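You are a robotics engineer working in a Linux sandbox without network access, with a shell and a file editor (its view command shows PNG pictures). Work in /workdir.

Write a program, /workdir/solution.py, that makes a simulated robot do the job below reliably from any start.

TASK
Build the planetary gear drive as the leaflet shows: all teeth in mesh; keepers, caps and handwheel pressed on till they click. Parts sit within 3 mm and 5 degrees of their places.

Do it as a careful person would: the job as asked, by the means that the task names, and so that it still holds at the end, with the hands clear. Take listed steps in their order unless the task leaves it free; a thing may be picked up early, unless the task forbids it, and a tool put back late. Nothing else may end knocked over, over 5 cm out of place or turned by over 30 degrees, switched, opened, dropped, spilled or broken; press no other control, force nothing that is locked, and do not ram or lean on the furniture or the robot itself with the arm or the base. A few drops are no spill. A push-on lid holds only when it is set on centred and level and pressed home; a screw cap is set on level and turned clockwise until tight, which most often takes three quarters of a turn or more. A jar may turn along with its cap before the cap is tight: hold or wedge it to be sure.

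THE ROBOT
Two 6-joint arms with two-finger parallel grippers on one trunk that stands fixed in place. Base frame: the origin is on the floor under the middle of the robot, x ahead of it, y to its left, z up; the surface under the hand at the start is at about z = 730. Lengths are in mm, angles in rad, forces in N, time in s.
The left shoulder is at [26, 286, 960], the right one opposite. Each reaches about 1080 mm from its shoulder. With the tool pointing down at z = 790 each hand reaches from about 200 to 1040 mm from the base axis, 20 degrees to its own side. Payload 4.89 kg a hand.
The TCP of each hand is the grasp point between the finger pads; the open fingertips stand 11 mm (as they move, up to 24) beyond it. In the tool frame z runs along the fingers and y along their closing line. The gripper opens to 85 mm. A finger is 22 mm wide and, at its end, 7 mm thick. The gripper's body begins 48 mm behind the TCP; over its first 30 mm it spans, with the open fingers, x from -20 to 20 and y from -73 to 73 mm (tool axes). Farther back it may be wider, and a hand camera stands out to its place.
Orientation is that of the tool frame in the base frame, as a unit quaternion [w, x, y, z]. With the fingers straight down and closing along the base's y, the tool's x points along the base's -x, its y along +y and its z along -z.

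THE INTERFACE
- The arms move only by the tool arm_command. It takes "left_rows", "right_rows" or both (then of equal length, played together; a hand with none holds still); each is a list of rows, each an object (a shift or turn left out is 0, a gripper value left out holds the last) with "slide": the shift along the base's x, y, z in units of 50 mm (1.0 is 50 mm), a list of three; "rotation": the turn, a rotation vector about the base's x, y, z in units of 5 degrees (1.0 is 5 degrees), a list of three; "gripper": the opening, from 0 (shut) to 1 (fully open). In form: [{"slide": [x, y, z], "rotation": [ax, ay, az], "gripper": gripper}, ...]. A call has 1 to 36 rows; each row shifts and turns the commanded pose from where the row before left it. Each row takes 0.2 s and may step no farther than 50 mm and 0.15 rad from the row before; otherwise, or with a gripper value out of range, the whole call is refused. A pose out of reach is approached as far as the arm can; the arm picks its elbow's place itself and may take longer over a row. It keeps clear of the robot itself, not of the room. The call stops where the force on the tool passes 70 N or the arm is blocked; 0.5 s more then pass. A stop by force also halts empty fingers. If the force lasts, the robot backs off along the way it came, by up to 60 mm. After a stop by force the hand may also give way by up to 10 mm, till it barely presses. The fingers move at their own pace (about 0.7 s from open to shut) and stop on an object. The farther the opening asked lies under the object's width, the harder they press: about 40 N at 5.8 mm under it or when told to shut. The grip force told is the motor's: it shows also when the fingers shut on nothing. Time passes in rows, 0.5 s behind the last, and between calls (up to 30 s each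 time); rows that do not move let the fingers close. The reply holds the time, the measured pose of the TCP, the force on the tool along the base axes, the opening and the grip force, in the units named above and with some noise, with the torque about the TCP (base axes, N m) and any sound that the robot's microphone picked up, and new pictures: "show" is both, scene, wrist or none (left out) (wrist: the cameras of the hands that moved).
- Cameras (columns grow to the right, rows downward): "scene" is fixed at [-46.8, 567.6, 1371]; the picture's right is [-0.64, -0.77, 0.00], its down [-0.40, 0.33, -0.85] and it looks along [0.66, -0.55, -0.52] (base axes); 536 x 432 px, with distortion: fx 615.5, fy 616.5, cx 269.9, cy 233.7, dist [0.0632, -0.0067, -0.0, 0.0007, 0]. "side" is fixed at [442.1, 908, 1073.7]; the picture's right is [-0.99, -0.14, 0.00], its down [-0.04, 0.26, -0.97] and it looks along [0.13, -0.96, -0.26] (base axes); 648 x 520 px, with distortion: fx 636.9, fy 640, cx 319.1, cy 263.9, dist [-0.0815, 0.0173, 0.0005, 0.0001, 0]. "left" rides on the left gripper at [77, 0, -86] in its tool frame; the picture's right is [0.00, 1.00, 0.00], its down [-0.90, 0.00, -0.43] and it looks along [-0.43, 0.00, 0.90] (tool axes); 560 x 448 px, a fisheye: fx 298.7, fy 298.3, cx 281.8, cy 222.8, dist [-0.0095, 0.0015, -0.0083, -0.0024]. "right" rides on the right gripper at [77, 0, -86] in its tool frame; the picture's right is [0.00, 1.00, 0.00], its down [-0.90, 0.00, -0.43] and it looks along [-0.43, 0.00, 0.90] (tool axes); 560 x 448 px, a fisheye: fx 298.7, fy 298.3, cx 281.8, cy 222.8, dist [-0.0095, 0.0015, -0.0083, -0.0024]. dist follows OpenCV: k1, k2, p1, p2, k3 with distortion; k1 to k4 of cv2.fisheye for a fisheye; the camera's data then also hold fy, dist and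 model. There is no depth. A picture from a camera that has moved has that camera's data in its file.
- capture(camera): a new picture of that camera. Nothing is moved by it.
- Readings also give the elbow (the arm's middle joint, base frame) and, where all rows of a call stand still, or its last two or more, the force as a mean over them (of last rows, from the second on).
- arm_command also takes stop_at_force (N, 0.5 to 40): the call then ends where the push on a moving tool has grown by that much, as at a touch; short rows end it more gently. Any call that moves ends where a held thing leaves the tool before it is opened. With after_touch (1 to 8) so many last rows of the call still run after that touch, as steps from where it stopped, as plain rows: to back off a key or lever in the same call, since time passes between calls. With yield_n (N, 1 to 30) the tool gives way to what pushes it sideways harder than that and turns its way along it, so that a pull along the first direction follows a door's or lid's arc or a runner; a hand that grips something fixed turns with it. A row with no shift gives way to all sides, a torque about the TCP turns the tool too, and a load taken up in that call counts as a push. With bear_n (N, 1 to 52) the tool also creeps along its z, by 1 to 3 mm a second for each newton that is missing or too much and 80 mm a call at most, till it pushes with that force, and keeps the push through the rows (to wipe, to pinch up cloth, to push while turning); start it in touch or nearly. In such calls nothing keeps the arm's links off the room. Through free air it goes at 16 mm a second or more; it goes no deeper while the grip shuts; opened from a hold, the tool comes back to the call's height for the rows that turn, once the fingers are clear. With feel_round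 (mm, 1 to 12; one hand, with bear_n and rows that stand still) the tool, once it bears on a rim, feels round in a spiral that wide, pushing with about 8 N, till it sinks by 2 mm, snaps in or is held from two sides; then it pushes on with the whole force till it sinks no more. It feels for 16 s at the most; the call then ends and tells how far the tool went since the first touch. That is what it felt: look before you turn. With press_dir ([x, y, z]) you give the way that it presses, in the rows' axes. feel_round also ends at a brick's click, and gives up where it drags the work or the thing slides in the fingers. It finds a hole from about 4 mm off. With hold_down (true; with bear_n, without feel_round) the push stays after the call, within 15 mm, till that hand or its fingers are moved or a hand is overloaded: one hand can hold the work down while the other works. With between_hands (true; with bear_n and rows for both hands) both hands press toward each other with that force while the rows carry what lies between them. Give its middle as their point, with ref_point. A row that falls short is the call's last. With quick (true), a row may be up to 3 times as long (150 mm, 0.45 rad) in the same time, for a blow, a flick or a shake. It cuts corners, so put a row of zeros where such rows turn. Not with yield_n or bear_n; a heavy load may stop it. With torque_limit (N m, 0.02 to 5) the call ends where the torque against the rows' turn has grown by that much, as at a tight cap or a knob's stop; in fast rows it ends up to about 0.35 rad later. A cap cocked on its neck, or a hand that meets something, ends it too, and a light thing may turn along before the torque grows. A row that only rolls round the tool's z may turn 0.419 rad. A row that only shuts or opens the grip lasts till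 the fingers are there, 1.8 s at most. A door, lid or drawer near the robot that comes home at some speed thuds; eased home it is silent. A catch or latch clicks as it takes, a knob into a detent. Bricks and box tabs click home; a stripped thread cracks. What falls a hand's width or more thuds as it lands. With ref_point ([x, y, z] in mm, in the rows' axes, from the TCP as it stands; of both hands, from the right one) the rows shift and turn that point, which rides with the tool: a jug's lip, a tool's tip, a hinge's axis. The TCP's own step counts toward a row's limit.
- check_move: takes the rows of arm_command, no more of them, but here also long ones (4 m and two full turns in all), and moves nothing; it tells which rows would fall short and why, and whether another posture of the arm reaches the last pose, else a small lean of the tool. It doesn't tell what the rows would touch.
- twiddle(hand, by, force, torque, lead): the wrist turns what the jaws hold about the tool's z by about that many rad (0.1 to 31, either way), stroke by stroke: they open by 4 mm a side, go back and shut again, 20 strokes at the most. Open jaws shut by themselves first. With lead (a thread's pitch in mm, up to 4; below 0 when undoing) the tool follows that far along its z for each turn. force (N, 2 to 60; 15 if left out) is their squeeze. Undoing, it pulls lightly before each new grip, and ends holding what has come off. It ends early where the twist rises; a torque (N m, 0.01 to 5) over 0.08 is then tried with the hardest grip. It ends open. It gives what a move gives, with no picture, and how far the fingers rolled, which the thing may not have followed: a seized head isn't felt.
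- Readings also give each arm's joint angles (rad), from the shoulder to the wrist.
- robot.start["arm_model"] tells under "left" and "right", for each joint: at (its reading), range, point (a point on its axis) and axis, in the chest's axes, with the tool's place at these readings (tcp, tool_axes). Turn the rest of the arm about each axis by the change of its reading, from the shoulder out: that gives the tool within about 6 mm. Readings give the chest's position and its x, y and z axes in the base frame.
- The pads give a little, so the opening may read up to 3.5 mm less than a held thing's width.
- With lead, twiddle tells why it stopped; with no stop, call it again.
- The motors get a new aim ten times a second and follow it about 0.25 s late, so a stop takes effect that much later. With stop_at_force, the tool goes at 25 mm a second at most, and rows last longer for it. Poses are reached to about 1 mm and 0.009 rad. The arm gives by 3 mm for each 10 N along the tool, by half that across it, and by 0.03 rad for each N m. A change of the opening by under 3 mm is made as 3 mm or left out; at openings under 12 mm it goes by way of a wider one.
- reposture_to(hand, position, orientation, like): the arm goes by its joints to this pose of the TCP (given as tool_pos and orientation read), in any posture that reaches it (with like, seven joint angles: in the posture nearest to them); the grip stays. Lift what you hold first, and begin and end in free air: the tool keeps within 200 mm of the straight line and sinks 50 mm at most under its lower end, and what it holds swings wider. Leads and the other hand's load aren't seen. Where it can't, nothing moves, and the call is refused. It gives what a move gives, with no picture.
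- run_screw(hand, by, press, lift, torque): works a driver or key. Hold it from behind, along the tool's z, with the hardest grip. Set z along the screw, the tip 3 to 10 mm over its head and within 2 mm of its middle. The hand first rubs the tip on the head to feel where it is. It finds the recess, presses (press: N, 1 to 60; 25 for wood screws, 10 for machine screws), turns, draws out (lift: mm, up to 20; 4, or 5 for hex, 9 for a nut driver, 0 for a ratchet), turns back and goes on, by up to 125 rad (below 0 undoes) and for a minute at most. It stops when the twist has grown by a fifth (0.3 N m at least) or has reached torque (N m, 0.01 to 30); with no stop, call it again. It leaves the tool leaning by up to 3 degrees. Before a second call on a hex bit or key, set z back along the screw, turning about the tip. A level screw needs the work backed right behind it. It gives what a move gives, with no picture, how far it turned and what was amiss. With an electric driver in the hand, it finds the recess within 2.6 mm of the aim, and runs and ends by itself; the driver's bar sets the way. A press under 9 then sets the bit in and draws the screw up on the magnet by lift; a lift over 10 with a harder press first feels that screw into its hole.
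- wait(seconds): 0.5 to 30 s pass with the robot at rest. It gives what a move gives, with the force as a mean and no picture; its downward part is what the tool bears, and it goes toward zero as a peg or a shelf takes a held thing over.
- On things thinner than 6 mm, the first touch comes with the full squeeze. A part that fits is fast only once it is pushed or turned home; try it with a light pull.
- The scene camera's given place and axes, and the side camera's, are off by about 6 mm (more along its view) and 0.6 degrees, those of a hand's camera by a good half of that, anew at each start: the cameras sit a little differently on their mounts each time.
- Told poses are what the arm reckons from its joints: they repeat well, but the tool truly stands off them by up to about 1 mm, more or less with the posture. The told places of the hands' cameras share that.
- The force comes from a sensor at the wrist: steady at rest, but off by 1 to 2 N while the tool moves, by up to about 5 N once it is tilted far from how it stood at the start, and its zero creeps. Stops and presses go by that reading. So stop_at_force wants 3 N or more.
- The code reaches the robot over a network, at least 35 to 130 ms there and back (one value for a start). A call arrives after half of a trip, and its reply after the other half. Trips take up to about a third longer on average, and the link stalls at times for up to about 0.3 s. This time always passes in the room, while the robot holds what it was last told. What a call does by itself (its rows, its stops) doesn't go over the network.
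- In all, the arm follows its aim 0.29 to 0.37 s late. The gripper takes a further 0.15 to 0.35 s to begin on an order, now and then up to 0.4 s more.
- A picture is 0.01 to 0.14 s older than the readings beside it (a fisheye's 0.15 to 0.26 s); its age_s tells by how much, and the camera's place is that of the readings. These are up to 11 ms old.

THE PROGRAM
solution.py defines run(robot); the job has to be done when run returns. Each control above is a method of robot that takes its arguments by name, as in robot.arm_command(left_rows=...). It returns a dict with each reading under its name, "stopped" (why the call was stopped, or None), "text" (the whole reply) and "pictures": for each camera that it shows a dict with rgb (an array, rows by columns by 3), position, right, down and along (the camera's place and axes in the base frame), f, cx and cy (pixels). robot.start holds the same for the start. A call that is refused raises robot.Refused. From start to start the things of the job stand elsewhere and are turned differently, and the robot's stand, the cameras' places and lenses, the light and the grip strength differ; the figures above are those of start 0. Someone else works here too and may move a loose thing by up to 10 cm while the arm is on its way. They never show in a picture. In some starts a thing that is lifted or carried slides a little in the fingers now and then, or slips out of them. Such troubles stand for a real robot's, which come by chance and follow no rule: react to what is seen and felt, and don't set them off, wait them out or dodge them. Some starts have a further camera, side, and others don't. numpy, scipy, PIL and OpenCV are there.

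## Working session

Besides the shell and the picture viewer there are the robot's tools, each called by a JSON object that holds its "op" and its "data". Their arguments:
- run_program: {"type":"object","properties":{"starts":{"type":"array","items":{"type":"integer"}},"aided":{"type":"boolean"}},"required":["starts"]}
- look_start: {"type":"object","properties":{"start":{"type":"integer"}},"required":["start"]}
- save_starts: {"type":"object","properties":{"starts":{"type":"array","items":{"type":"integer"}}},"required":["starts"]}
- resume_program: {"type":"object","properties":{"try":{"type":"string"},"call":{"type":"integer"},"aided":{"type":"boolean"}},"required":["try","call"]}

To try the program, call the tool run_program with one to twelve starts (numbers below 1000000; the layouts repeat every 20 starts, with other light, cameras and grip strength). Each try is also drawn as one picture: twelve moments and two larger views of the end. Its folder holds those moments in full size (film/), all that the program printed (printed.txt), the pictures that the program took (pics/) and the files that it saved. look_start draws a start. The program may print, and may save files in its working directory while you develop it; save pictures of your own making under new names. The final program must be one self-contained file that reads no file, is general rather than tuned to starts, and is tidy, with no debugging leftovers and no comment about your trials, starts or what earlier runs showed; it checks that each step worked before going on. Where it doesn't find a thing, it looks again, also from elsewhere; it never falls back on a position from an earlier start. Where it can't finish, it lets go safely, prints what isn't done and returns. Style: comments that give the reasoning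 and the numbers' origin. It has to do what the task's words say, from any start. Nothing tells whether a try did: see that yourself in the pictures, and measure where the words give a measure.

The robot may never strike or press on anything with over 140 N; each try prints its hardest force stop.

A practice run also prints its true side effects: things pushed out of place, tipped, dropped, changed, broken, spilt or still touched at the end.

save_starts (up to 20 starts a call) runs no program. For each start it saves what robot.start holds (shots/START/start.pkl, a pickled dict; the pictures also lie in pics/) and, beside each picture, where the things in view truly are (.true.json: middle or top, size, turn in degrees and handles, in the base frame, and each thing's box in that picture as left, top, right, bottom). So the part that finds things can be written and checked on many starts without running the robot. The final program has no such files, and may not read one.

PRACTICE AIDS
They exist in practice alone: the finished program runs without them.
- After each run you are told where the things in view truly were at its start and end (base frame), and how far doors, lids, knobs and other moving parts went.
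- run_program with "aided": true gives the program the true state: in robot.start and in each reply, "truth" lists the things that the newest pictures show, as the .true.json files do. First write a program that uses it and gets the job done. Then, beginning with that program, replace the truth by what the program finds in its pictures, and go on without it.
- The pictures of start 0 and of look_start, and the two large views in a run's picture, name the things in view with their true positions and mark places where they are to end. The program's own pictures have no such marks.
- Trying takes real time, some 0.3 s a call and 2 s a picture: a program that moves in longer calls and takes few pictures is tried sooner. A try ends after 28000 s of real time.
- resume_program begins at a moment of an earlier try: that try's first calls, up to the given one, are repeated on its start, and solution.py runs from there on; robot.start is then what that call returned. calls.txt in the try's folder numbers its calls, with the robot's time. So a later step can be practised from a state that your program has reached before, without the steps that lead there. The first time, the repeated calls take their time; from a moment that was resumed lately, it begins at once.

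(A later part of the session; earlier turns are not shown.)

```bash
cd /workdir && cat src/a_head.py src/b_kit.py src/c_view.py
```

```text
"""Builds the planetary gear drive with two arms and their hand cameras.

The leaflet's order: four bearings, three planets, the sun, the ring, two keepers, the carrier,
three caps, the handwheel.

Each hand first calibrates its camera on the base plate and surveys its side of the table. Every
part is then measured from close by, gripped, measured again in the fingers together with the
plate, set on by feel and checked in a new picture. A step that fails is begun again.

Lengths are in mm and angles in rad. A pose is (x, y, z of the underside, yaw) in the base frame.
"""
import itertools

import cv2
import numpy as np
from scipy.optimize import least_squares
from scipy.spatial.transform import Rotation

PI = np.pi
DEG = PI / 180


def turn(angle):
    """Matrix of a turn about the vertical."""
    c, s = np.cos(angle), np.sin(angle)
    return np.array([[c, -s, 0], [s, c, 0], [0, 0, 1]])


def heading(angle):
    return np.array([np.cos(angle), np.sin(angle), 0.0])


def wrap(angle, period=2 * PI):
    return (angle + period / 2) % period - period / 2


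def apart(a, b):
    """Level distance between two places."""
    return float(np.hypot(a[0] - b[0], a[1] - b[1]))


# ---------------------------------------------------------------------------------------------
# The kit. Its sizes were measured in calibrated close-up pictures of the parts.
# An outline is an array of edge points: x, y, z and the level normal nx, ny, in the part's frame.
# ---------------------------------------------------------------------------------------------

def arc(radius, z, count, centre=(0, 0), start=0.0, sweep=2 * PI):
    a = start + sweep * (np.arange(count) + 0.5) / count
    return np.c_[centre[0] + radius * np.cos(a), centre[1] + radius * np.sin(a),
                 np.full(count, float(z)), np.cos(a), np.sin(a)]


def line(a, b, z, count):
    """Points from a to b; the normal points to the right of that way."""
    a, b = np.array(a, float), np.array(b, float)
    t = (np.arange(count)[:, None] + 0.5) / count
    normal = np.array([b[1] - a[1], a[0] - b[0]]) / np.linalg.norm(b - a)
    return np.c_[a + t * (b - a), np.full(count, float(z)), np.tile(normal, (count, 1))]


def ribbed(radius, z):
    """The handwheel's rim: 24 ribs, 0.9 mm deep."""
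    a = 2 * PI * (np.arange(120) + 0.5) / 120
    r = radius + 0.45 * np.cos(24 * a)
    normal = a + np.arctan(24 * 0.45 * np.sin(24 * a) / r)
    return np.c_[r * np.cos(a), r * np.sin(a), np.full(120, float(z)), np.cos(normal), np.sin(normal)]


def around(count, *pieces):
    """The pieces and their mirror images, repeated all round."""
    half = np.vstack(pieces)
    both = np.vstack([half, half * [1, -1, 1, 1, -1]])
    turns = [turn(2 * PI * k / count)[:2, :2].T for k in range(count)]
    return np.vstack([np.c_[both[:, :2] @ m, both[:, 2], both[:, 3:] @ m] for m in turns])


ORBIT = 40.5                    # from the plate's middle to the three tall pins
PINS = [ORBIT * heading(a * DEG)[:2] for a in (0, 120, -120)]
KEEPER_PINS = [(0, 83), (0, -83)]
OUTLINE = {
    'bearing': np.vstack([arc(9.1, 11, 48), arc(5.9, 11, 32), arc(10.8, 10.8, 24), arc(4.3, 11, 12)]),
    'planet': np.vstack([arc(11.4, 11.8, 60),
                         around(15, line((19.5, 1.7), (22.5, 1.4), 11.3, 2), line((22.5, 1.4), (24.7, 0.5), 11.3, 1),
                                arc(19, 12, 1, start=7 * DEG, sweep=5 * DEG))]),
    'sun': np.vstack([arc(7.6, 34.6, 60),
                      around(12, line((15, 1.6), (18, 1.4), 11.3, 2), line((18, 1.4), (20.3, 0.5), 11.3, 1),
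                             arc(14.3, 12.5, 1, start=9 * DEG, sweep=6 * DEG))]),
    'ring': np.vstack([arc(74.8, 11.8, 168),
                       around(42, line((61, 0.5), (66, 2.2), 11.5, 2), arc(66.7, 12, 1, start=3 * DEG, sweep=DEG))]),
    'keeper': arc(13.1, 19.8, 64),
    'carrier': np.vstack([arc(8.8, 11, 30),
                          around(3, line((13.5, 7.5), (34, 7.5), 11, 10), arc(14.4, 11, 3, start=35 * DEG, sweep=25 * DEG),
                                 arc(9.2, 11, 9, (ORBIT, 0), sweep=120 * DEG), arc(4.4, 11, 7, (ORBIT, 0), sweep=PI))]),
    'cap': arc(7.8, 11.7, 48),
    'wheel': ribbed(21.2, 15.6),
}
# Lower edges, which show only on the camera's side. With them a slanted view can't mistake one rim for another.
FOOT = {
    'bearing': arc(10.9, 0.3, 40),
    'planet': around(15, line((22.5, 1.4), (19.5, 1.7), 0.7, 2), line((24.7, 0.5), (22.5, 1.4), 0.7, 2)),
    'sun': np.vstack([arc(7.8, 13, 40), around(12, line((18, 1.4), (15, 1.6), 0.7, 2), line((20.3, 0.5), (18, 1.4), 0.7, 2))]),
    'ring': arc(75, 0.2, 168),
    'keeper': arc(13.1, 13, 64),
    'carrier': around(3, line((34, 7.5), (13.5, 7.5), 0.3, 10)),
    'cap': arc(8, 0.2, 48),
    'wheel': ribbed(21.4, 0.3),
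}
PERIOD = {'planet': 2 * PI / 15, 'sun': 2 * PI / 12, 'ring': 2 * PI / 42, 'carrier': 2 * PI / 3, 'wheel': 2 * PI / 24}
HEIGHT = {'bearing': 11, 'planet': 12, 'sun': 35, 'ring': 12, 'keeper': 21, 'carrier': 11, 'cap': 13, 'wheel': 16}
RADIUS = {'bearing': 11, 'planet': 25, 'sun': 20.6, 'ring': 75, 'keeper': 13, 'carrier': 49.7, 'cap': 8, 'wheel': 21.6}
# The least edge score that counts as the part. It is higher where other grey things come close.
LEAST_EDGES = {'bearing': 0.38, 'planet': 0.35, 'sun': 0.3, 'ring': 0.3, 'keeper': 0.6, 'carrier': 0.52, 'cap': 0.35, 'wheel': 0.35}
GREY = ('bearing', 'keeper', 'carrier')     # like the plate
TABLE = 730.0                   # the task's figure; each hand refines it by a touch
PLATE_HALF = np.array([80.0, 100.0])
PLATE_THICK = 8.0
PLATE_EDGE = np.vstack([line((80, -68), (80, 68), 0, 68), line((-80, 68), (-80, -68), 0, 68),
                        line((48, 100), (-48, 100), 0, 48), line((-48, -100), (48, -100), 0, 48)])
LABEL = np.array([-68.0, 75.0, 0.0])    # the white lettering, which tells the plate's two ends apart


# ---------------------------------------------------------------------------------------------
# Pictures
# ---------------------------------------------------------------------------------------------

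TOOL_DOWN = np.diag([-1.0, 1.0, -1.0])
CAMERA_AT = np.array([77.0, 0.0, -86.0])        # in the tool frame, from the task
CAMERA_AXES = np.array([[0, 1, 0], [-0.9026, 0, -0.4305], [-0.4305, 0, 0.9026]])
FIELD = 1.02                    # the fisheye's picture is black beyond this angle
FINGER_HALF = 11.0              # half a finger's width


def tip_reach(opening):
    """How far the fingertips stand beyond the TCP (felt on the table at six openings)."""
    return float(np.interp(opening, [0, 12.5, 25, 42, 59, 72, 85], [24.2, 24.5, 24.1, 22.5, 19.1, 15.6, 11]))


class View:
    """A hand camera's picture. `mount` corrects the camera's told place: a shift and a turn."""

    def __init__(self, picture, opening, mount=np.zeros(6)):
        self.rgb = np.ascontiguousarray(picture['rgb'])
        self.opening = opening
        self.focal = np.array([picture['f'], picture['fy']])
        self.centre = np.array([picture['cx'], picture['cy']])
        self.lens = np.r_[np.array(picture['dist'], float)[::-1], 1.0]
        u, _, vt = np.linalg.svd(np.array([picture[k] for k in ('right', 'down', 'along')], float))
        self.told_axes = u @ vt
        self.told_at = np.array(picture['position'], float)
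        # The camera's place is read more finely than the tool's, so the hand's pose comes from it.
        self.tool_axes = self.told_axes.T @ CAMERA_AXES
        self.tcp = self.told_at - self.tool_axes @ CAMERA_AT
        self.hand = np.r_[self.tcp, np.arctan2(-self.tool_axes[0, 1], self.tool_axes[1, 1])]
        self.set_mount(mount)
        self.tensors = {}

    def set_mount(self, mount):
        self.at = self.told_at + self.told_axes.T @ mount[:3]
        self.axes = Rotation.from_rotvec(mount[3:]).as_matrix() @ self.told_axes

    def project(self, points):
        c = (points - self.at) @ self.axes.T
        r = np.hypot(c[..., 0], c[..., 1]) + 1e-9
        angle = np.minimum(np.arctan2(r, c[..., 2]), 1.3)
        bent = angle * np.polyval(self.lens, angle * angle)
        return self.centre + self.focal * c[..., :2] * (bent / r)[..., None]

    def shows(self, points):
        """Which points lie in the picture and not behind the gripper."""
        uv = self.project(points)
        height, width = self.rgb.shape[:2]
        inside = ((uv > 3) & (uv < [width - 4, height - 4])).all(-1)
        inside &= np.linalg.norm((uv - self.centre) / self.focal, axis=-1) < FIELD
        # A line of sight is lost if it crosses the fingers' slab above their tips and outside the gap.
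        ray = (points - self.told_at) @ self.tool_axes
        across = np.maximum(-ray[..., 0], 1e-6)
        slab = FINGER_HALF + 2.5
        to_tips = (tip_reach(self.opening) + 2.5 - CAMERA_AT[2]) / np.maximum(ray[..., 2], 1e-6)
        enters = (CAMERA_AT[0] - slab) / across
        leaves = np.minimum(np.minimum((CAMERA_AT[0] + slab) / across, to_tips), 1)
        finger = (enters < leaves) & (np.abs(ray[..., 1]) * leaves > self.opening / 2 - 2)
        body = (enters < 1) & (CAMERA_AT[2] + enters * ray[..., 2] < -35)
        return inside & ~finger & ~body

    def colours(self, points):
        uv = self.project(points).astype(np.float32)
        flat = uv.reshape(-1, uv.shape[-2], 2)
        return cv2.remap(self.rgb, flat, None, cv2.INTER_LINEAR).reshape(points.shape).astype(np.float32)

    def from_above(self, middle, half, z, step):
        """The level plane at height z as a map: its points, their colours and which of them show."""
        g = np.arange(-half, half + step / 2, step)
        points = np.stack(np.broadcast_arrays(middle[0] + g[:, None], middle[1] + g[None, :], z), -1)
        return points, self.colours(points), self.shows(points)

    def tensor(self, blur):
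        """Structure tensor of the colours at twice the resolution: edges of any colour count."""
        if blur not in self.tensors:
            big = cv2.resize(self.rgb.astype(np.float32), None, fx=2, fy=2, interpolation=cv2.INTER_CUBIC)
            big = cv2.GaussianBlur(big, (0, 0), 2 * blur)
            gx, gy = cv2.Sobel(big, -1, 1, 0) / 4, cv2.Sobel(big, -1, 0, 1) / 4
            mean = np.full((1, 3), 1 / 3)
            self.tensors[blur] = np.dstack([cv2.transform(m, mean) for m in (gx * gx, gx * gy, gy * gy)])
        return self.tensors[blur]


def put(points, pose):
    """Points of a part's frame in the base frame."""
    return np.asarray(points, float) @ turn(pose[3]).T + pose[:3]


def compose(frame, pose):
    """A pose that is given in another pose's frame, in the base frame."""
    return np.r_[put(pose[:3], frame), frame[3] + pose[3]]


def relative(frame, pose):
    return np.r_[(pose[:3] - frame[:3]) @ turn(frame[3]), pose[3] - frame[3]]


def edges_at(view, points, along, blur, soft):
    """For each point, from 0 to 1: is there an edge, running along the given way?"""
    uv = view.project(points)
    t = view.project(points + 0.1 * along) - uv
    t /= np.linalg.norm(t, axis=-1, keepdims=True) + 1e-12
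    j = cv2.remap(view.tensor(blur), (2 * uv + 0.5).astype(np.float32), None, cv2.INTER_LINEAR)
    lengthwise = j[..., 0] * t[..., 0] ** 2 + 2 * j[..., 1] * t[..., 0] * t[..., 1] + j[..., 2] * t[..., 1] ** 2
    crosswise = j[..., 0] + j[..., 2] - lengthwise
    edge = np.maximum(np.sqrt(np.maximum(crosswise, 0)) - np.sqrt(np.maximum(lengthwise, 0)), 0)
    return edge / (edge + soft)     # saturates, so that a few glints can't outweigh a whole outline


def edge_support(view, outline, poses, blur, soft):
    """The same for each point of an outline, in each of several poses."""
    c, s = np.cos(poses[:, 3:]), np.sin(poses[:, 3:])
    x, y, z, nx, ny = outline.T
    points = np.stack([poses[:, :1] + c * x - s * y, poses[:, 1:2] + s * x + c * y, poses[:, 2:3] + z], -1)
    along = np.stack([-s * nx - c * ny, c * nx - s * ny, np.zeros(points.shape[:2])], -1)
    return edges_at(view, points, along, blur, soft)


def visible_edges(view, kind, pose):
    foot = FOOT[kind]
    sight = relative(pose, np.r_[view.at, 0])[:3] - foot[:, :3]
    sight = sight[:, :2] / np.linalg.norm(sight, axis=1, keepdims=True)
    outward = foot[:, :2] / np.linalg.norm(foot[:, :2], axis=1, keepdims=True)
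    edges = np.vstack([OUTLINE[kind], foot[((sight * foot[:, 3:]).sum(1) > 0) & ((sight * outward).sum(1) > 0.2)]])
    return edges[view.shows(put(edges[:, :3], pose))]


def fit_part(view, kind, guess, reach):
    """The pose within `reach` (and half a tooth of yaw) whose outline best lies on edges, and its score."""
    pose = np.array(guess, float)
    outline = visible_edges(view, kind, pose)
    if len(outline) < 0.25 * len(OUTLINE[kind]):
        return pose, 0.0
    radius = np.hypot(outline[:, 0], outline[:, 1]).max()
    swing = min(PERIOD.get(kind, 0) / 2, 15 * DEG) if reach else 0
    pixel = np.linalg.norm(pose[:3] - view.at) / view.focal[0]

    def best(points, step, shifts, turns, blur, soft):
        g = np.arange(-shifts, shifts + 1) * step
        grid = np.array([(a, b, 0, 0) for a in g for b in g])
        batches = [pose + grid + [0, 0, 0, k * step / radius] for k in range(-turns, turns + 1)]
        scores = [edge_support(view, points, batch, blur, soft).mean(1) for batch in batches]
        return np.vstack(batches)[np.argmax(np.concatenate(scores))]

    step = max(1.5 * pixel, 0.7)
    sparse = outline[np.random.default_rng(0).permutation(len(outline))[:130]]
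    pose = best(sparse, step, int(np.ceil(reach / step)), int(np.ceil(swing * radius / step)), 1.0, 8)
    for fine in (step / 2, step / 3, step / 4, 0.1, 0.05):
        pose = best(outline, fine, 1, int(swing > 0), 0.7, 20)
    return pose, float(edge_support(view, outline, pose[None], 0.7, 8).mean())


def tint(rgb):
    """Red and blue against green, in logarithms, so that shade drops out; and the brightness."""
    log = np.log(rgb + 8)
    return np.stack([log[..., 0] - log[..., 1], log[..., 2] - log[..., 1], log.mean(-1)], -1)


def ramp(value, zero, one):
    return np.clip((value - zero) / (one - zero), 0, 1).astype(np.float32)


def mean_under(values, stencil):
    """The mean of a map's values under the stencil, wherever it is laid."""
    return cv2.filter2D(values, -1, (stencil / stencil.sum()).astype(np.float32))


def plate_edges(view, plate, reach):
    """The plate's outline in a picture: model points, where each is seen, and its normal there."""
    model = PLATE_EDGE[:, :3].copy()
    normals = np.c_[PLATE_EDGE[:, 3:], np.zeros(len(model))] @ turn(plate[3]).T
    # On a side that faces the camera, the outline is the plate's foot.
    model[((view.at - put(model, plate)) * normals).sum(1) > 0, 2] = -PLATE_THICK
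    points = put(model, plate)
    uv = view.project(points)
    t = view.project(points + 0.1 * np.cross([0, 0, 1], normals)) - uv
    n = np.c_[t[:, 1], -t[:, 0]] / (np.linalg.norm(t, axis=1, keepdims=True) + 1e-12)
    n *= np.sign(((view.project(points + 0.1 * normals) - uv) * n).sum(1))[:, None]
    rgb = cv2.GaussianBlur(view.rgb.astype(np.float32), (0, 0), 0.7)

    def across(middles, offsets):
        return cv2.remap(rgb, (middles[:, None] + offsets[:, None] * n[:, None]).astype(np.float32), None, cv2.INTER_CUBIC)

    # Red shows the step from plate to wood best, also where the plate glares.
    offsets = np.arange(-reach - 1, reach + 1.01, 0.25)
    profile = across(uv, offsets)[..., 0]
    rise = profile[:, 8:] - profile[:, :-8]
    k = rise[:, 1:-1].argmax(1) + 1
    before, peak, after = (rise[np.arange(len(k)), k + d] for d in (-1, 0, 1))
    offset = offsets[4:-4][k] + 0.25 * np.clip((before - after) / (2 * (before - 2 * peak + after) - 1e-6), -1, 1)
    seen = uv + offset[:, None] * n
    # The step has to go from the plate's grey to wood: that leaves out shadows and the parts that hide the edge.
    inside, outside = np.moveaxis(tint(np.maximum(across(seen, np.array([-2.5, 2.5])), 0))[..., :2], 1, 0)
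    good = (peak > 15) & view.shows(points) & ((outside - inside) @ [1, -1] > 0.15)
    if good.any():
        good &= np.linalg.norm(inside - np.median(inside[good], axis=0), axis=1) < 0.15
    return model[good], seen[good], n[good]


def edge_errors(view, plate, edges):
    model, seen, normal = edges
    return ((view.project(put(model, plate)) - seen) * normal).sum(1)


def find_plate(view):
    """The plate's rough pose: a grey rectangle of its size with wood all round. None if there is none."""
    step = 4.0
    top = TABLE + PLATE_THICK
    points, rgb, shown = view.from_above(view.at + [150, 0, 0], 520, top, step)
    usual = np.median(rgb[shown & (np.linalg.norm(points - view.at, axis=-1) < 1.4 * (view.at[2] - top))], axis=0)
    warmth = (rgb[..., 0] - rgb[..., 2]) / max(usual[0] - usual[2], 20)
    wood = np.where(shown, ramp(warmth, 0.3, 0.6), 0.5).astype(np.float32)
    grey = np.where(shown, ramp(np.abs(warmth), 0.6, 0.3) * ramp(rgb[..., 0] / usual[0], 0.9, 0.6), 0.5).astype(np.float32)
    g = np.arange(-36, 37) * step
    grid = np.stack(np.broadcast_arrays(g[:, None], g[None, :]), -1)
    found = (0, None)
    for yaw in np.arange(-90, 90, 3) * DEG:
        outside = (np.abs(grid @ turn(yaw)[:2, :2]) - PLATE_HALF).max(-1)
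        inner, frame = (outside < 0) & (outside > -40), (outside > 0) & (outside < 20)
        score = mean_under(grey, inner) + mean_under(wood, frame) - 1
        k = np.unravel_index(score.argmax(), score.shape)
        if score[k] > found[0]:
            found = (score[k], np.r_[points[k], yaw])
    return found[1] if found[0] > 0.55 else None


def lettering(views, plate):
    """How much white print shows where the label is on a plate of this pose."""
    patch = put(LABEL + np.mgrid[-7:8, -18:19, :1].reshape(3, -1).T, plate)
    return np.median([np.std(view.colours(patch)[:, 1]) for view in views if view.shows(patch).all()] or [0])
```

```bash
cd /workdir && cat src/d_find.py src/d_stray.py
```

```text
# ---------------------------------------------------------------------------------------------
# Finding loose parts
# ---------------------------------------------------------------------------------------------

def off_plate(points, plate):
    """How far points lie outside the plate's rectangle (below 0 inside)."""
    return (np.abs(((points - plate[:3]) @ turn(plate[3]))[..., :2]) - PLATE_HALF).max(-1)


def along_sight(view, point, z):
    """Where the line of sight through a point meets the height z."""
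    return view.at + (point - view.at) * (z - view.at[2]) / (point[..., 2:] - view.at[2])


class Part:
    def __init__(self, kind, pose, quality=0.0):
        self.kind, self.pose, self.quality = kind, np.array(pose, float), quality

    def outline(self):
        return put(OUTLINE[self.kind][:, :3], self.pose)

    def outside(self, points):
        """How far points lie outside the part's footprint (below 0 inside)."""
        x, y = points[..., 0] - self.pose[0], points[..., 1] - self.pose[1]
        r = np.hypot(x, y)
        if self.kind == 'ring':
            return np.abs(r - 67.7) - 7.3
        if self.kind == 'carrier':
            a = wrap(np.arctan2(y, x) - self.pose[3], PERIOD['carrier'])
            return np.minimum(r - 14.4, np.hypot(np.maximum(r * np.cos(a) - ORBIT, 0), r * np.sin(a)) - 9.2)
        return r - RADIUS[self.kind]


def distinct(parts):
    """One part for each place. The carrier's ends pass for bearings, so it goes first."""
    kept = []
    for part in sorted(parts, key=lambda p: (p.kind != 'carrier', -p.quality)):
        if not any(other.outside(part.pose) < 7 or (other.kind == part.kind and apart(other.pose, part.pose) < RADIUS[part.kind])
                   for other in kept):
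            kept.append(part)
    return kept


def mottle(view, part):
    """How much the brightness varies over the middle of a part's top: a keeper's is plain, a bearing's is not."""
    points = put(np.vstack([arc(radius, HEIGHT[part.kind], 16)[:, :3] for radius in (2, 5, 7.5, 10)]), part.pose)
    light = tint(view.colours(points))[view.shows(points), 2]
    return float(np.subtract(*np.percentile(light, [85, 15]))) if len(light) else 0.0


class Ground:
    """A picture as a map of the table, its colours taken against the wood nearby.

    That takes out the lamp's glare, the shadows and the camera's colour cast.
    """
    STEP = 1.5

    def __init__(self, view, plate, span=0.9):
        self.view, self.plate = view, plate
        height = view.at[2] - TABLE
        middle = view.at + 0.3 * height * np.r_[-view.tool_axes[:2, 0], 0]
        self.points, rgb, self.shown = view.from_above(middle, span * height, TABLE + 12, self.STEP)
        self.on_plate = off_plate(self.points, plate) < 5
        # Wood fills most of the view. Glare makes it up to 0.3 less warm, and white paper is 0.4 less so.
        warmth = tint(rgb) @ [1, -1, 0]
        woody = self.shown & ~self.on_plate
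        woody &= warmth > np.percentile(warmth[woody], 70) - 0.33
        usual = np.median(rgb[woody], axis=0)
        # A window of 80 mm is wider than any part's face, so its median is wood.
        wood = cv2.medianBlur(np.where(woody[..., None], rgb, usual).astype(np.uint8), 53).astype(np.float32)
        red, blue, light = np.moveaxis(tint(cv2.GaussianBlur(rgb, (0, 0), 0.6)) - tint(wood), -1, 0)
        # The ramps begin below the least that each part showed in glare, and end near its usual value.
        grey = ramp(blue - red, 0.12, 0.25) * ramp(red, -0.55, -0.35) * ramp(blue, 0.7, 0.5) * ramp(red, 0.15, 0.05)
        warm = ramp(-blue, 0.1, 0.3)
        # The plate is grey too, but plain: on it a bearing shows by the contrast of its rings.
        contrast = cv2.morphologyEx(light, cv2.MORPH_TOPHAT, np.ones((9, 9)))
        busy = ramp(cv2.morphologyEx(contrast * grey, cv2.MORPH_CLOSE, np.ones((7, 7))), 0.1, 0.3)
        self.likeness = {
            'bearing': grey * np.where(self.on_plate, busy, 1),
            'keeper': grey * ramp(light, -0.1, 0.1),
            'carrier': grey * ramp(light, -0.7, -0.4),
            'planet': warm * ramp(red + 0.08 * blue, -0.02, 0.04),
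            'sun': ramp(-blue, 0.25, 0.5) * ramp(red + 0.08 * blue, 0.04, -0.02),
            'ring': ramp(blue, 0.45, 0.7) * ramp(red, -0.3, -0.1),
            'cap': ramp(-red, 0.3, 0.5) * ramp(blue, -0.05, 0.1) * ramp(blue, 0.8, 0.55),
            'wheel': ramp(red, 0.25, 0.45) * ramp(blue, -0.1, 0.05),
        }
        self.wood = ramp(np.hypot(red, blue), 0.22, 0.14) * ramp(light, -1.3, -1.0)

    def unexplained(self, kind, known):
        """The map of a kind's colour; not a number where it is hidden, or where a known thing accounts for it."""
        like = np.where(self.shown, self.likeness[kind], np.nan)
        for part in known + [Part('pins', self.plate), Part('brackets', self.plate)]:
            if part.kind in SAME_COLOUR.get(kind, [kind]):
                axes = turn(part.pose[3])
                eye = (self.view.at - part.pose[:3]) @ axes
                like[covers(part.kind, eye, (self.points - self.view.at) @ axes, 2.5) > 0.5] = np.nan
        return like

    def stencils(self, kind):
        """For each yaw worth trying: where the part's colour is, and the band round it where it isn't."""
        g = np.arange(-(RADIUS[kind] + 12) // self.STEP, (RADIUS[kind] + 12) // self.STEP + 1.5) * self.STEP
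        g = g - g.mean()
        x, y = np.meshgrid(g, g, indexing='ij')
        r = np.hypot(x, y)
        if kind == 'carrier':
            for yaw in np.arange(0, 120, 8) * DEG:
                side = np.abs(r * np.sin(wrap(np.arctan2(y, x) - yaw, PERIOD[kind])))
                yield yaw, (side < 6) & (r > 10) & (r < 47), (side > 12) & (side < 22) & (r < 55)
        else:
            hole, rim = {'bearing': (5, 10), 'planet': (13, 20), 'sun': (0, 15), 'ring': (66, 74)}.get(kind, (0, RADIUS[kind] - 1))
            band = (r > RADIUS[kind] + 3) & (r < RADIUS[kind] + 11)
            yield 0.0, (r >= hole) & (r < rim), band | ((r < hole - 11) & (r > hole - 21))

    def blobs(self, kind, like, least):
        """Places where a map of the part's colour has a patch of its size, on the table or the plate."""
        shown = np.isfinite(like).astype(np.float32)
        like = np.nan_to_num(like)
        floor = np.where(self.shown, np.maximum(self.wood, self.on_plate), 0.5).astype(np.float32)
        score, yaws = np.zeros(like.shape), np.zeros(like.shape)
        for yaw, face, band in self.stencils(kind):
            seen = np.maximum(mean_under(shown, face), 0.6)
            # Prints on the leaflet have no wood round them.
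            match = (mean_under(like, face) / seen - mean_under(like, band)) * ramp(mean_under(floor, band), 0.2, 0.45)
            yaws[match > score] = yaw
            score = np.maximum(score, match)
        found = []
        while score.max() > least and len(found) < 12:
            k = np.unravel_index(score.argmax(), score.shape)
            top = along_sight(self.view, self.points[k], TABLE + (12 if kind == 'sun' else HEIGHT[kind]))
            found.append((np.array([top[0], top[1], TABLE, yaws[k]]), float(score[k])))
            score[np.linalg.norm(self.points - self.points[k], axis=-1) < 1.5 * RADIUS[kind]] = 0
        return found

    def colour_at(self, part):
        """How much of the part's own colour shows just inside its outline."""
        points = part.outline()
        points = np.vstack([points + shift for shift in ([2, 0, 0], [-2, 0, 0], [0, 2, 0], [0, -2, 0])])
        points = points[(part.outside(points) < -1) & self.view.shows(points)]
        flat = along_sight(self.view, points, TABLE + 12)
        k = np.clip(np.round((flat - self.points[0, 0])[:, :2] / self.STEP).astype(int), 0, len(self.points) - 1)
        return float(self.likeness[part.kind][tuple(k.T)].mean()) if len(k) else 0.0

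    def parts(self):
        """The parts that stand on the table: patches of the right colour whose outline also lies on edges."""
        found = []
        for kind in OUTLINE:
            for guess, colour in self.blobs(kind, np.where(self.shown, self.likeness[kind], np.nan), 0.45):
                if off_plate(guess[:3], self.plate) < 5:
                    continue
                pose, edges = fit_part(self.view, kind, guess, 3)
                steep = (self.view.at[2] - TABLE) / np.linalg.norm(self.view.at - pose[:3])
                part = Part(kind, pose, colour * edges * steep)
                mistaken = kind == ('keeper' if mottle(self.view, part) > 0.3 else 'bearing')
                # Grey is the commonest colour among things that don't belong to the kit, so it has to do better.
                if edges > LEAST_EDGES[kind] and part.quality > (0.36 if kind in GREY else 0.28) and not mistaken:
                    found.append(part)
        return distinct(found)


# ---------------------------------------------------------------------------------------------
# Strays: parts that fell, and may lie in any way on the table or on the drive
# ---------------------------------------------------------------------------------------------

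def drums(*layers, at=(0, 0)):
    """A solid of drums about one axis: x, y, bottom, top, bore and outer radius (of a gear, half way up its teeth)."""
    return [(*at, *layer) for layer in layers]


def rims(*circles):
    return np.vstack([arc(radius, z, 20 if radius < 9 else 36) for radius, z in circles])


SOLID = {
    'bearing': drums((0, 11, 4.3, 11)),
    'planet': drums((0, 12, 11.4, 22)),
    'sun': drums((0, 12, 0, 17.5), (12, 35, 0, 7.8)),
    'ring': drums((0, 12, 63.5, 75)),
    'keeper': drums((0, 13, 4.3, 7.5), (13, 21, 0, 13.1)),
    'carrier': drums((0, 11, 8.8, 14.4)) + [drum for pin in PINS for drum in
                                            drums((0, 11, 4.4, 9.2), at=pin) + drums((0, 11, 0, 8.5), at=0.58 * pin)],
    'cap': drums((0, 10, 4.3, 7.8), (10, 12.7, 0, 7.8)),
    'wheel': drums((0, 11, 7.8, 21.3), (11, 16, 0, 21.3)),
    # What else shows on the plate; the lettering counts with the pins.
    'pins': [(*pin, 0, 32, 0, 4) for pin in PINS] + [(*pin, 0, 10.5, 0, 4) for pin in [(0, 0)] + KEEPER_PINS]
    + [(LABEL[0], LABEL[1] + y, 0, 0.1, 0, 7) for y in (-12, 0, 12)],
    'brackets': [(a * x, b * y, -8, 2, 0, 11) for x, y in ((83, 103), (83, 84), (64, 103)) for a in (1, -1) for b in (1, -1)],
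}
SAME_COLOUR = dict.fromkeys(GREY, GREY + ('pins',)) | {'planet': ('planet', 'sun', 'brackets')}
TWO_SIDED = ('bearing', 'planet', 'ring', 'carrier')    # the same either way up
# About how many square mm of the part show in a picture.
FACE = {'bearing': 400, 'planet': 1200, 'sun': 1100, 'ring': 5500, 'keeper': 550, 'carrier': 2000, 'cap': 250, 'wheel': 1500}
# The smooth edges at both ends. A cap's or the handwheel's bore tells which end is which.
RIMS = {
    'bearing': rims(*[(radius, z) for radius in (4.3, 5.9, 9.1, 10.9) for z in (0, 11)]),
    'planet': rims((11.4, 0), (11.4, 12)),
    'sun': rims((7.7, 35), (7.8, 12.5)),
    'ring': rims((75, 0), (75, 12)),
    'keeper': rims((4.3, 0), (7.5, 0), (13.1, 13), (13.1, 20)),
    'carrier': np.vstack([OUTLINE['carrier'][::2], OUTLINE['carrier'][1::2] * [1, 1, 0, 1, 1]]),
    'cap': rims((4.3, 0), (7.8, 0), (7.6, 12.7)),
    'wheel': rims((7.8, 0), (21.3, 0), (21.3, 16)),
}


# Where a drum's side shows against the background: points 2.5 mm apart, as signed radius and height.
SIDES = {kind: np.array([(sign * (radius + 0.1), z) for x, y, bottom, top, _, radius in SOLID[kind] if x == y == 0
                         for z in np.arange(bottom + 1.25, top, 2.5) for sign in (1, -1)]) for kind in RIMS}


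def covers(kind, eye, rays, margin=0.0):
    """From 0 to 1: does each line of sight meet the solid? Eye and rays are given in the solid's frame."""
    dx, dy, dz = np.moveaxis(rays, -1, 0)
    dz = np.where(np.abs(dz) < 1e-4, 1e-4, dz)
    depth = -np.inf
    for x, y, bottom, top, bore, radius in SOLID[kind]:
        ex, ey, ez = np.moveaxis(eye - np.float32([x, y, 0]), -1, 0)
        ends = (bottom - ez) / dz, (top - ez) / dz
        nearest = np.clip(-(ex * dx + ey * dy) / (dx * dx + dy * dy + 1e-9), np.minimum(*ends), np.maximum(*ends))
        inner, first, last = (np.sqrt((ex + t * dx) ** 2 + (ey + t * dy) ** 2) for t in (nearest, *ends))
        depth = np.maximum(depth, np.minimum(radius - inner, np.maximum(first, last) - (bore or -10)))
    return np.clip(0.5 + (depth + margin) / 2, 0, 1)


def within(kind, points):
    """Which points, in the solid's frame, lie inside it."""
    inside = False
    for x, y, bottom, top, bore, radius in SOLID[kind]:
        squared = (points[..., 0] - x) ** 2 + (points[..., 1] - y) ** 2
        inside = inside | ((points[..., 2] > bottom) & (points[..., 2] < top) & (squared >= bore ** 2) & (squared < radius ** 2))
    return inside


class Witness:
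    """What one picture says about a stray near a place: where its colour shows, and where edges run."""

    def __init__(self, ground, kind, place, known):
        self.view, self.kind = ground.view, kind
        reach = RADIUS[kind] + 24
        skip = int(np.ceil(reach / 24))         # leaves some 700 lines of sight
        points, like = ground.points[::skip, ::skip], ground.unexplained(kind, known)[::skip, ::skip]
        middle = along_sight(self.view, np.r_[place[:2], TABLE + 18], points[0, 0, 2])
        use = (np.linalg.norm(points - middle, axis=-1) < reach) & np.isfinite(like)
        self.rays = np.float32((points[use] - self.view.at) / 100)
        # Shaded and hidden faces lack the colour, so its absence counts for less than its presence.
        self.votes = (like[use] - 0.3) / 0.7 * (skip * ground.STEP) ** 2 / FACE[kind]

    def colour(self, origins, axes):
        eye = np.float32((self.view.at - origins)[:, None] @ axes)
        return np.tanh(covers(self.kind, eye, self.rays @ np.float32(axes)) @ self.votes)

    def edges(self, origins, axes):
        eye = (self.view.at - origins)[:, None] @ axes
        rim, side = RIMS[self.kind], SIDES[self.kind]
        across = np.cross([0, 0, 1], eye)
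        across /= np.linalg.norm(across, axis=-1, keepdims=True)
        points = np.concatenate([rim[:, :3] + 0 * eye, side[:, :1] * across + side[:, 1:] * [0, 0, 1]], axis=1)
        along = np.vstack([np.c_[-rim[:, 4], rim[:, 3], 0 * rim[:, 3]], np.tile([0, 0, 1], (len(side), 1))])
        sight = eye / np.linalg.norm(eye, axis=-1, keepdims=True)
        hidden = np.any([within(self.kind, points + way * sight) for way in (1.5, 5, 11)], axis=0)
        length = np.sqrt(np.maximum(1 - (sight * along).sum(-1) ** 2, 0))       # as it appears
        back = axes.transpose(0, 2, 1)
        support = edges_at(self.view, origins[:, None] + points @ back, along @ back, 1.0, 8)
        return 2 * ((support - 0.25) * length * ~hidden).mean(1)


class Stray:
    """A part in any pose: its middle, at half height on its axis, and its axes."""

    def __init__(self, kind, middle, axes):
        self.kind, self.middle, self.axes = kind, middle, axes
        if kind in TWO_SIDED and axes[2, 2] < 0:
            self.axes = axes * [1, -1, -1]

    def put(self, points):
        return (np.asarray(points, float) - [0, 0, HEIGHT[self.kind] / 2]) @ self.axes.T + self.middle

    def as_part(self):
        """The part standing on the table at the same place."""
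        return Part(self.kind, [*self.middle[:2], TABLE, np.arctan2(self.axes[1, 0], self.axes[0, 0])], 1.0)

    def stands(self, plate):
        """Whether it is upright on the table, as nearly as the fit tells (2 mm, 10 degrees), and off the plate."""
        return (self.axes[2, 2] > np.cos(18 * DEG) and self.middle[2] - HEIGHT[self.kind] / 2 < TABLE + 3
                and off_plate(self.as_part().outline(), plate).min() > -2)


def fit_stray(kind, witnesses, place, known):
    """The pose that explains all pictures best, found by a random search that narrows down, and its score."""
    rng = np.random.default_rng(0)
    half = np.array([0, 0, HEIGHT[kind] / 2])
    twins = [part.pose[:3] + half for part in known if part.kind == kind]

    def rate(middles, turns):
        axes = turns.as_matrix()
        origins = middles - axes @ half
        lowest = np.min([origins[:, 2] + z * axes[:, 2, 2] - radius * np.hypot(axes[:, 0, 2], axes[:, 1, 2])
                         for _, _, bottom, top, _, radius in SOLID[kind] for z in (bottom, top)], axis=0)
        clash = 0.05 * np.maximum(TABLE - 1 - lowest, 0) + sum(np.linalg.norm(middles - twin, axis=1) < 8 for twin in twins)
        return (np.mean([witness.colour(origins, axes) for witness in witnesses], axis=0) - clash,
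                np.mean([witness.edges(origins, axes) for witness in witnesses], axis=0))

    count = 1200
    middles = np.r_[place[:2], TABLE + 20] + rng.normal(size=(count, 3)) * (np.array([4, 4, 10]) + [RADIUS[kind] / 8, RADIUS[kind] / 8, 0])
    tilts = rng.choice([0, 0, PI / 2, PI], count) + rng.normal(0, 20 * DEG, count)
    turns = Rotation.from_euler('ZYZ', np.c_[rng.uniform(-PI, PI, count), tilts, rng.uniform(-PI, PI, count)])
    scores = sum(rate(middles, turns))
    for number, step in zip(np.geomspace(40, 3, 24).astype(int), np.geomspace(3, 0.2, 24)):
        # Each of the best poses is replaced by the best of its own 16 variants, one of them turned over.
        parents = np.repeat(np.argsort(-scores)[:number], 16)
        shake = rng.normal(size=(number, 16, 6)) * rng.uniform(0, step, (number, 16, 1))
        shake[:, :2] = 0
        shake = shake.reshape(-1, 6)
        change = shake[:, 3:] * 1.5 / min(RADIUS[kind], 40)
        change[1::16, 0] = PI
        middles, turns = middles[parents] + shake[:, :3], turns[parents] * Rotation.from_rotvec(change)
        scores = sum(rate(middles, turns))
        best = 16 * np.arange(number) + scores.reshape(number, 16).argmax(1)
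        middles, turns, scores = middles[best], turns[best], scores[best]
    k = scores.argmax()
    log('stray', kind, middles[k], 'axis', turns[k].as_matrix()[:, 2], np.ravel(rate(middles[[k]], turns[[k]])))  #DEV
    return Stray(kind, middles[k], turns[k].as_matrix()), float(scores[k])
```

```bash
cd /workdir && cat src/e_hand.py src/f_bench.py
```

```text
# ---------------------------------------------------------------------------------------------
# The arms
# ---------------------------------------------------------------------------------------------

class Trouble(Exception):
    """A step did not go as planned. The hand is made free and the step is begun again."""


class GiveUp(Exception):
    """Trying again would not help."""


def hand_axes(yaw, lean=0.0):
    """The hand's frame (z up along the fingers), leaned about the closing line, tips away from the camera, and turned."""
    c, s = np.cos(lean), np.sin(lean)
    return turn(yaw) @ np.array([[c, 0, -s], [0, 1, 0], [s, 0, c]])


def tool_axes(yaw, lean=0.0):
    return hand_axes(yaw, lean) @ TOOL_DOWN


class Hand:
    """One arm. Rows are relative to the commanded pose, which no reading tells, so it is tracked here."""

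    def __init__(self, robot, side):
        self.robot, self.side = robot, side
        self.sign = 1 if side == 'left' else -1
        self.reply = robot.start
        self.lift = 0.0             # told height minus true height over the table, found by touch
        self.mount = np.zeros(6)
        self.edge_bias = 0.0
        self.plate = None           # the plate's pose as this arm reckons it
        self.pos, self.axes = self.reading()
        self.yaw, self.lean = float(np.arctan2(-self.axes[0, 1], self.axes[1, 1])), 0.0
        self.asked = self.width()
        self.load = None            # the held part, its pose in the hand's frame
        self.taken_from = None      # the hand's pose where it took that part
        self.parked = False
        self.clicked = False

    def reading(self):
        w, x, y, z = self.reply[self.side + '_orientation']
        return np.array(self.reply[self.side + '_tool_pos']) - [0, 0, self.lift], Rotation.from_quat([x, y, z, w]).as_matrix()

    def width(self):
        return float(self.reply[self.side + '_gripper_width'])

    def force(self):
        return np.array(self.reply[self.side + '_ft_force'], float)

    def stretch(self, pos):
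        """How far the arm has to reach out for this place, as a share of what it can with the fingers down.

        The arm's base, its 817 mm of links and its wrist offsets of 100 and 127 mm are from the arm model.
        """
        out = np.sqrt(max(apart(pos, (60, 420 * self.sign)) ** 2 - 127 ** 2, 0)) - 100
        return float(np.hypot(out, pos[2] - 718) / 808)

    def middle_yaw(self, pos):
        """The yaw at which the last joint is in the middle of its range of 350 degrees: the arm's own heading."""
        x, y = pos[0] - 60, pos[1] - 420 * self.sign
        return float(np.arctan2(y, x) + self.sign * np.arcsin(127 / np.hypot(x, y)))

    def hull(self, pos, yaw, opening, lean=0.0):
        """Points on the outside of the fingers, the gripper's body, the wrist, the camera and the load."""
        corners = np.array([[11, opening / 2 + 7, -tip_reach(opening)], [14, opening / 2 + 25, 15], [20, 73, 48]])
        points = [corners * [a, b, 1] for a in (1, -1) for b in (1, -1)]
        points += [arc(45, 85, 8)[:, :3], arc(60, 140, 8)[:, :3], arc(30, 65, 8, (-CAMERA_AT[0], 0))[:, :3]]
        if self.load:
            points.append(self.load.outline()[::8] - [0, 0, 8])
        return np.vstack(points) @ hand_axes(yaw, lean).T + pos

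    def send(self, rows, **options):
        try:
            self.reply = self.robot.arm_command(**{self.side + '_rows': rows}, **options)
        except self.robot.Refused as reason:
            raise Trouble('a move was refused: %s' % reason)
        self.clicked |= any(line.startswith('heard') and ('snap' in line or 'click' in line)
                            for line in self.reply['text'].splitlines())
        note(self, rows, options)  #DEV

    def follow(self, share):
        """Draws the tracked pose toward the reading, which scatters by 0.3 mm about the commanded one."""
        pos, axes = self.reading()
        self.pos = self.pos + share * (pos - self.pos)
        off = Rotation.from_matrix(axes @ self.axes.T).as_rotvec()
        self.axes = Rotation.from_rotvec(share * off).as_matrix() @ self.axes
        if share == 1:
            self.yaw += wrap(np.arctan2(-axes[0, 1], axes[1, 1]) - self.yaw)
            self.lean = float(np.arctan2(axes[:, 2] @ heading(self.yaw), -axes[2, 2]))

    def move(self, pos=None, yaw=None, lean=None, opening=None, step=40.0, rest=1, **options):
        """Goes straight to a pose. Returns False if the call was stopped."""
        pos = self.pos if pos is None else np.array(pos, float)
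        yaw = self.yaw if yaw is None else yaw
        lean = self.lean if lean is None else lean
        count = int(max(1, np.ceil(np.linalg.norm(pos - self.pos) / step),
                        np.ceil(np.hypot(yaw - self.yaw, lean - self.lean) / 0.13)))
        rows, axes = [], self.axes
        for k in np.arange(1, count + 1) / count:
            following = tool_axes(self.yaw + k * (yaw - self.yaw), self.lean + k * (lean - self.lean))
            rotation = Rotation.from_matrix(following @ axes.T).as_rotvec() / (5 * DEG)
            rows.append({'slide': ((pos - self.pos) / count / 50).tolist(), 'rotation': rotation.tolist()})
            axes = following
        if opening is not None:
            self.asked = opening
            rows[0]['gripper'] = float(np.clip(opening / 85, 0, 1))
        rows += [{'slide': [0, 0, 0]}] * rest       # lets the arm, which follows 0.35 s late, come to rest
        for first in range(0, len(rows), 36):
            self.send(rows[first:first + 36], **options)
            if self.reply['stopped']:
                break
        if self.reply['stopped']:
            return False
        self.pos, self.axes, self.yaw, self.lean = pos, axes, yaw, lean
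        return True

    def fail(self):
        """Lets the arm come to rest after a stop, takes up its pose anew and reports the trouble."""
        reason = self.reply['stopped'] or 'it fell short'
        self.send([{'slide': [0, 0, 0]}] * 4)
        self.follow(1)
        raise Trouble('the %s arm: %s' % (self.side, reason))

    def go(self, pos=None, **options):
        """A move through free air, which has to arrive."""
        if not self.move(pos, **options) or np.linalg.norm(self.reading()[0] - self.pos) > 4:
            self.fail()
        self.follow(0.3)

    def sink(self, z, force, step=1.5):
        """Goes straight down to z or to a touch, 1.5 mm a row: the stop comes 0.3 s late. Returns whether it touched."""
        if self.move(self.at_height(z), step=step, stop_at_force=force):
            return False
        if 'as much as was asked' not in self.reply['stopped']:
            self.fail()
        # After a touch the commanded pose stays on the line of the rows.
        self.pos = self.at_height(self.reading()[0][2])
        return True

    def bear(self, rows, force, **options):
        """Runs rows while pushing down. That leaves the commanded pose deep; a touch brings it back."""
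        self.send(rows, bear_n=force, **options)
        self.follow(1)
        self.sink(self.pos[2] - 10, 4)
        self.follow(1)

    def at_height(self, z):
        return np.r_[self.pos[:2], z]

    def grip(self, opening):
        """A row that only works the fingers lasts till they are there. Returns the opening reached."""
        self.asked = opening
        self.send([{'gripper': float(np.clip(opening / 85, 0, 1))}])
        return self.width()

    def view_of(self, picture):
        picture = dict(picture, position=np.array(picture['position']) - [0, 0, self.lift])
        return View(picture, self.width(), self.mount)

    def look(self):
        # The picture is up to 0.26 s older than its pose, so the arm has to have stood still that long.
        self.send([{'slide': [0, 0, 0]}], show='wrist')
        keep(self, self.reply['pictures'][self.side])  #DEV
        return self.view_of(self.reply['pictures'][self.side])

    def plate_in(self, view):
        """The plate's pose in this picture. Its brackets leave it 1 mm of play, and the arm errs by as much."""
        spread = np.array([0.6, 0.6, 0.3, 0.004])

        def errors(change):
            return np.r_[0.3 * (edge_errors(view, self.plate + change * spread, edges) + self.edge_bias), 0.15 * change]

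        change = np.zeros(4)
        for reach in (4, 2):
            edges = plate_edges(view, self.plate + change * spread, reach)
            change = least_squares(errors, change, bounds=(-3, 3), loss='cauchy', f_scale=0.05 * reach).x
        return self.plate + change * spread

    def calibrate(self, views, plate):
        """Finds the camera's true seat on the hand, and the plate, from pictures of the plate's edges."""
        def unpack(x):
            for view in views:
                view.set_mount(x[:6] * [1, 1, 1, 0.01, 0.01, 0.01])
            return np.array([x[6], x[7], plate[2], 0.01 * x[8]])

        def errors(x):
            pose = unpack(x)
            # The last terms hold the mount near its told place and the blur's edge shift near zero.
            return np.concatenate([edge_errors(v, pose, e) + x[9] for v, e in zip(views, edges)] + [0.05 * x[:6], x[9:]])

        x = np.r_[np.zeros(6), plate[:2], 100 * plate[3], 0]
        for reach in (20, 10, 5, 3, 2):
            pose = unpack(x)
            edges = [plate_edges(view, pose, reach) for view in views]
            x = least_squares(errors, x, loss='cauchy', f_scale=reach / 6).x
        misfit = np.abs(errors(x))
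        log('cal', self.side, x.round(2), len(misfit), np.median(misfit).round(2), self.lift)  #DEV
        if len(misfit) < 60 * len(views) or np.median(misfit) > 0.5:
            raise Trouble("the plate's edges don't fit the pictures")
        self.plate, self.mount, self.edge_bias = unpack(x), x[:6] * [1, 1, 1, 0.01, 0.01, 0.01], x[9]
        self.plate = max((self.plate, self.plate + [0, 0, 0, PI]), key=lambda pose: lettering(views, pose))


# ---------------------------------------------------------------------------------------------
# What is known of the table
# ---------------------------------------------------------------------------------------------

class Bench:
    """The loose parts, and the big things (leaflet, wall, another kit) that the hands must not meet."""
    CELL, CELLS = 4.0, 401
    STEEP = 1.9                 # the leaflet leans back: it rises by this much for each mm from its foot

    def __init__(self):
        self.loose = []
        self.wood, self.looks = np.zeros((2, self.CELLS, self.CELLS))
        self.rise = np.zeros((self.CELLS, self.CELLS))
        self.near_big, self.foreign = np.zeros((2, self.CELLS, self.CELLS), bool)
        g = (np.arange(self.CELLS) - self.CELLS // 2) * self.CELL
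        self.points = np.stack(np.broadcast_arrays(600 + g[:, None], g[None, :], TABLE), -1)

    def cells(self, points):
        k = np.round((points[..., :2] - [600, 0]) / self.CELL).astype(int) + self.CELLS // 2
        return tuple(np.moveaxis(np.clip(k, 0, self.CELLS - 1), -1, 0))

    def take_in(self, ground):
        cells = self.cells(ground.points[ground.shown])
        np.add.at(self.wood, cells, np.maximum(ground.wood, off_plate(ground.points, ground.plate) < 15)[ground.shown])
        np.add.at(self.looks, cells, 1)

    def add(self, parts):
        """Notes sightings; those on a big thing are prints on the leaflet. Returns the others."""
        parts = [p for p in parts if not self.near_big[self.cells(p.pose)]]
        self.loose = distinct(self.loose + parts)
        return parts

    def forget(self, place, within):
        self.loose = [p for p in self.loose if apart(p.pose, place) > within]

    def find_big_things(self):
        """Whatever is not wood and is wider than any loose part counts as rising like the leaflet."""
        covered = cv2.morphologyEx((self.wood < 0.6 * self.looks).astype(np.uint8), cv2.MORPH_OPEN, np.ones((11, 11)))
        covered[self.cells(np.array([200.0, 0]))[0]::-1] = 0        # the robot's stand and the floor
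        big = np.zeros_like(covered)
        for contour in cv2.findContours(covered, cv2.RETR_EXTERNAL, cv2.CHAIN_APPROX_SIMPLE)[0]:
            # A box round each, since the leaflet's orange prints pass for wood.
            cv2.fillConvexPoly(big, np.round(cv2.boxPoints(cv2.minAreaRect(contour))).astype(np.int32), 1)
        self.near_big = cv2.dilate(big, np.ones((3, 3))) > 0
        for k in range(1, self.CELLS):
            goes_on = (big[k] > 0) | ((self.looks[k] == 0) & (self.rise[k - 1] > 0))
            self.rise[k] = np.where(goes_on, self.rise[k - 1] + self.STEEP * self.CELL, 0)
        self.rise = np.minimum(cv2.dilate(self.rise, np.ones((3, 3))), 280)     # the leaflet's height
        self.loose = [p for p in self.loose if not self.near_big[self.cells(p.pose)]]

    def find_foreign_things(self):
        """What is neither wood nor one of the parts stays where it is. Cells that weren't seen count as such."""
        bare = self.wood > 0.6 * self.looks
        for part in self.loose:
            bare |= part.outside(self.points) < 20
        self.foreign = ~bare | self.near_big

    def room(self, plate):
        """For each cell, the distance to the nearest thing on the table."""
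        free = ~self.foreign & (off_plate(self.points, plate) > 10)
        for part in self.loose:
            free &= np.linalg.norm((self.points - part.pose[:3])[..., :2], axis=-1) > RADIUS[part.kind]
        return cv2.distanceTransform(free.astype(np.uint8), cv2.DIST_L2, 5) * self.CELL

    def headroom(self, points):
        """How far the lowest of the points stays above the big things."""
        rise = self.rise[self.cells(points)]
        return float(np.min(points[:, 2] - TABLE - rise, where=rise > 0, initial=100))
```

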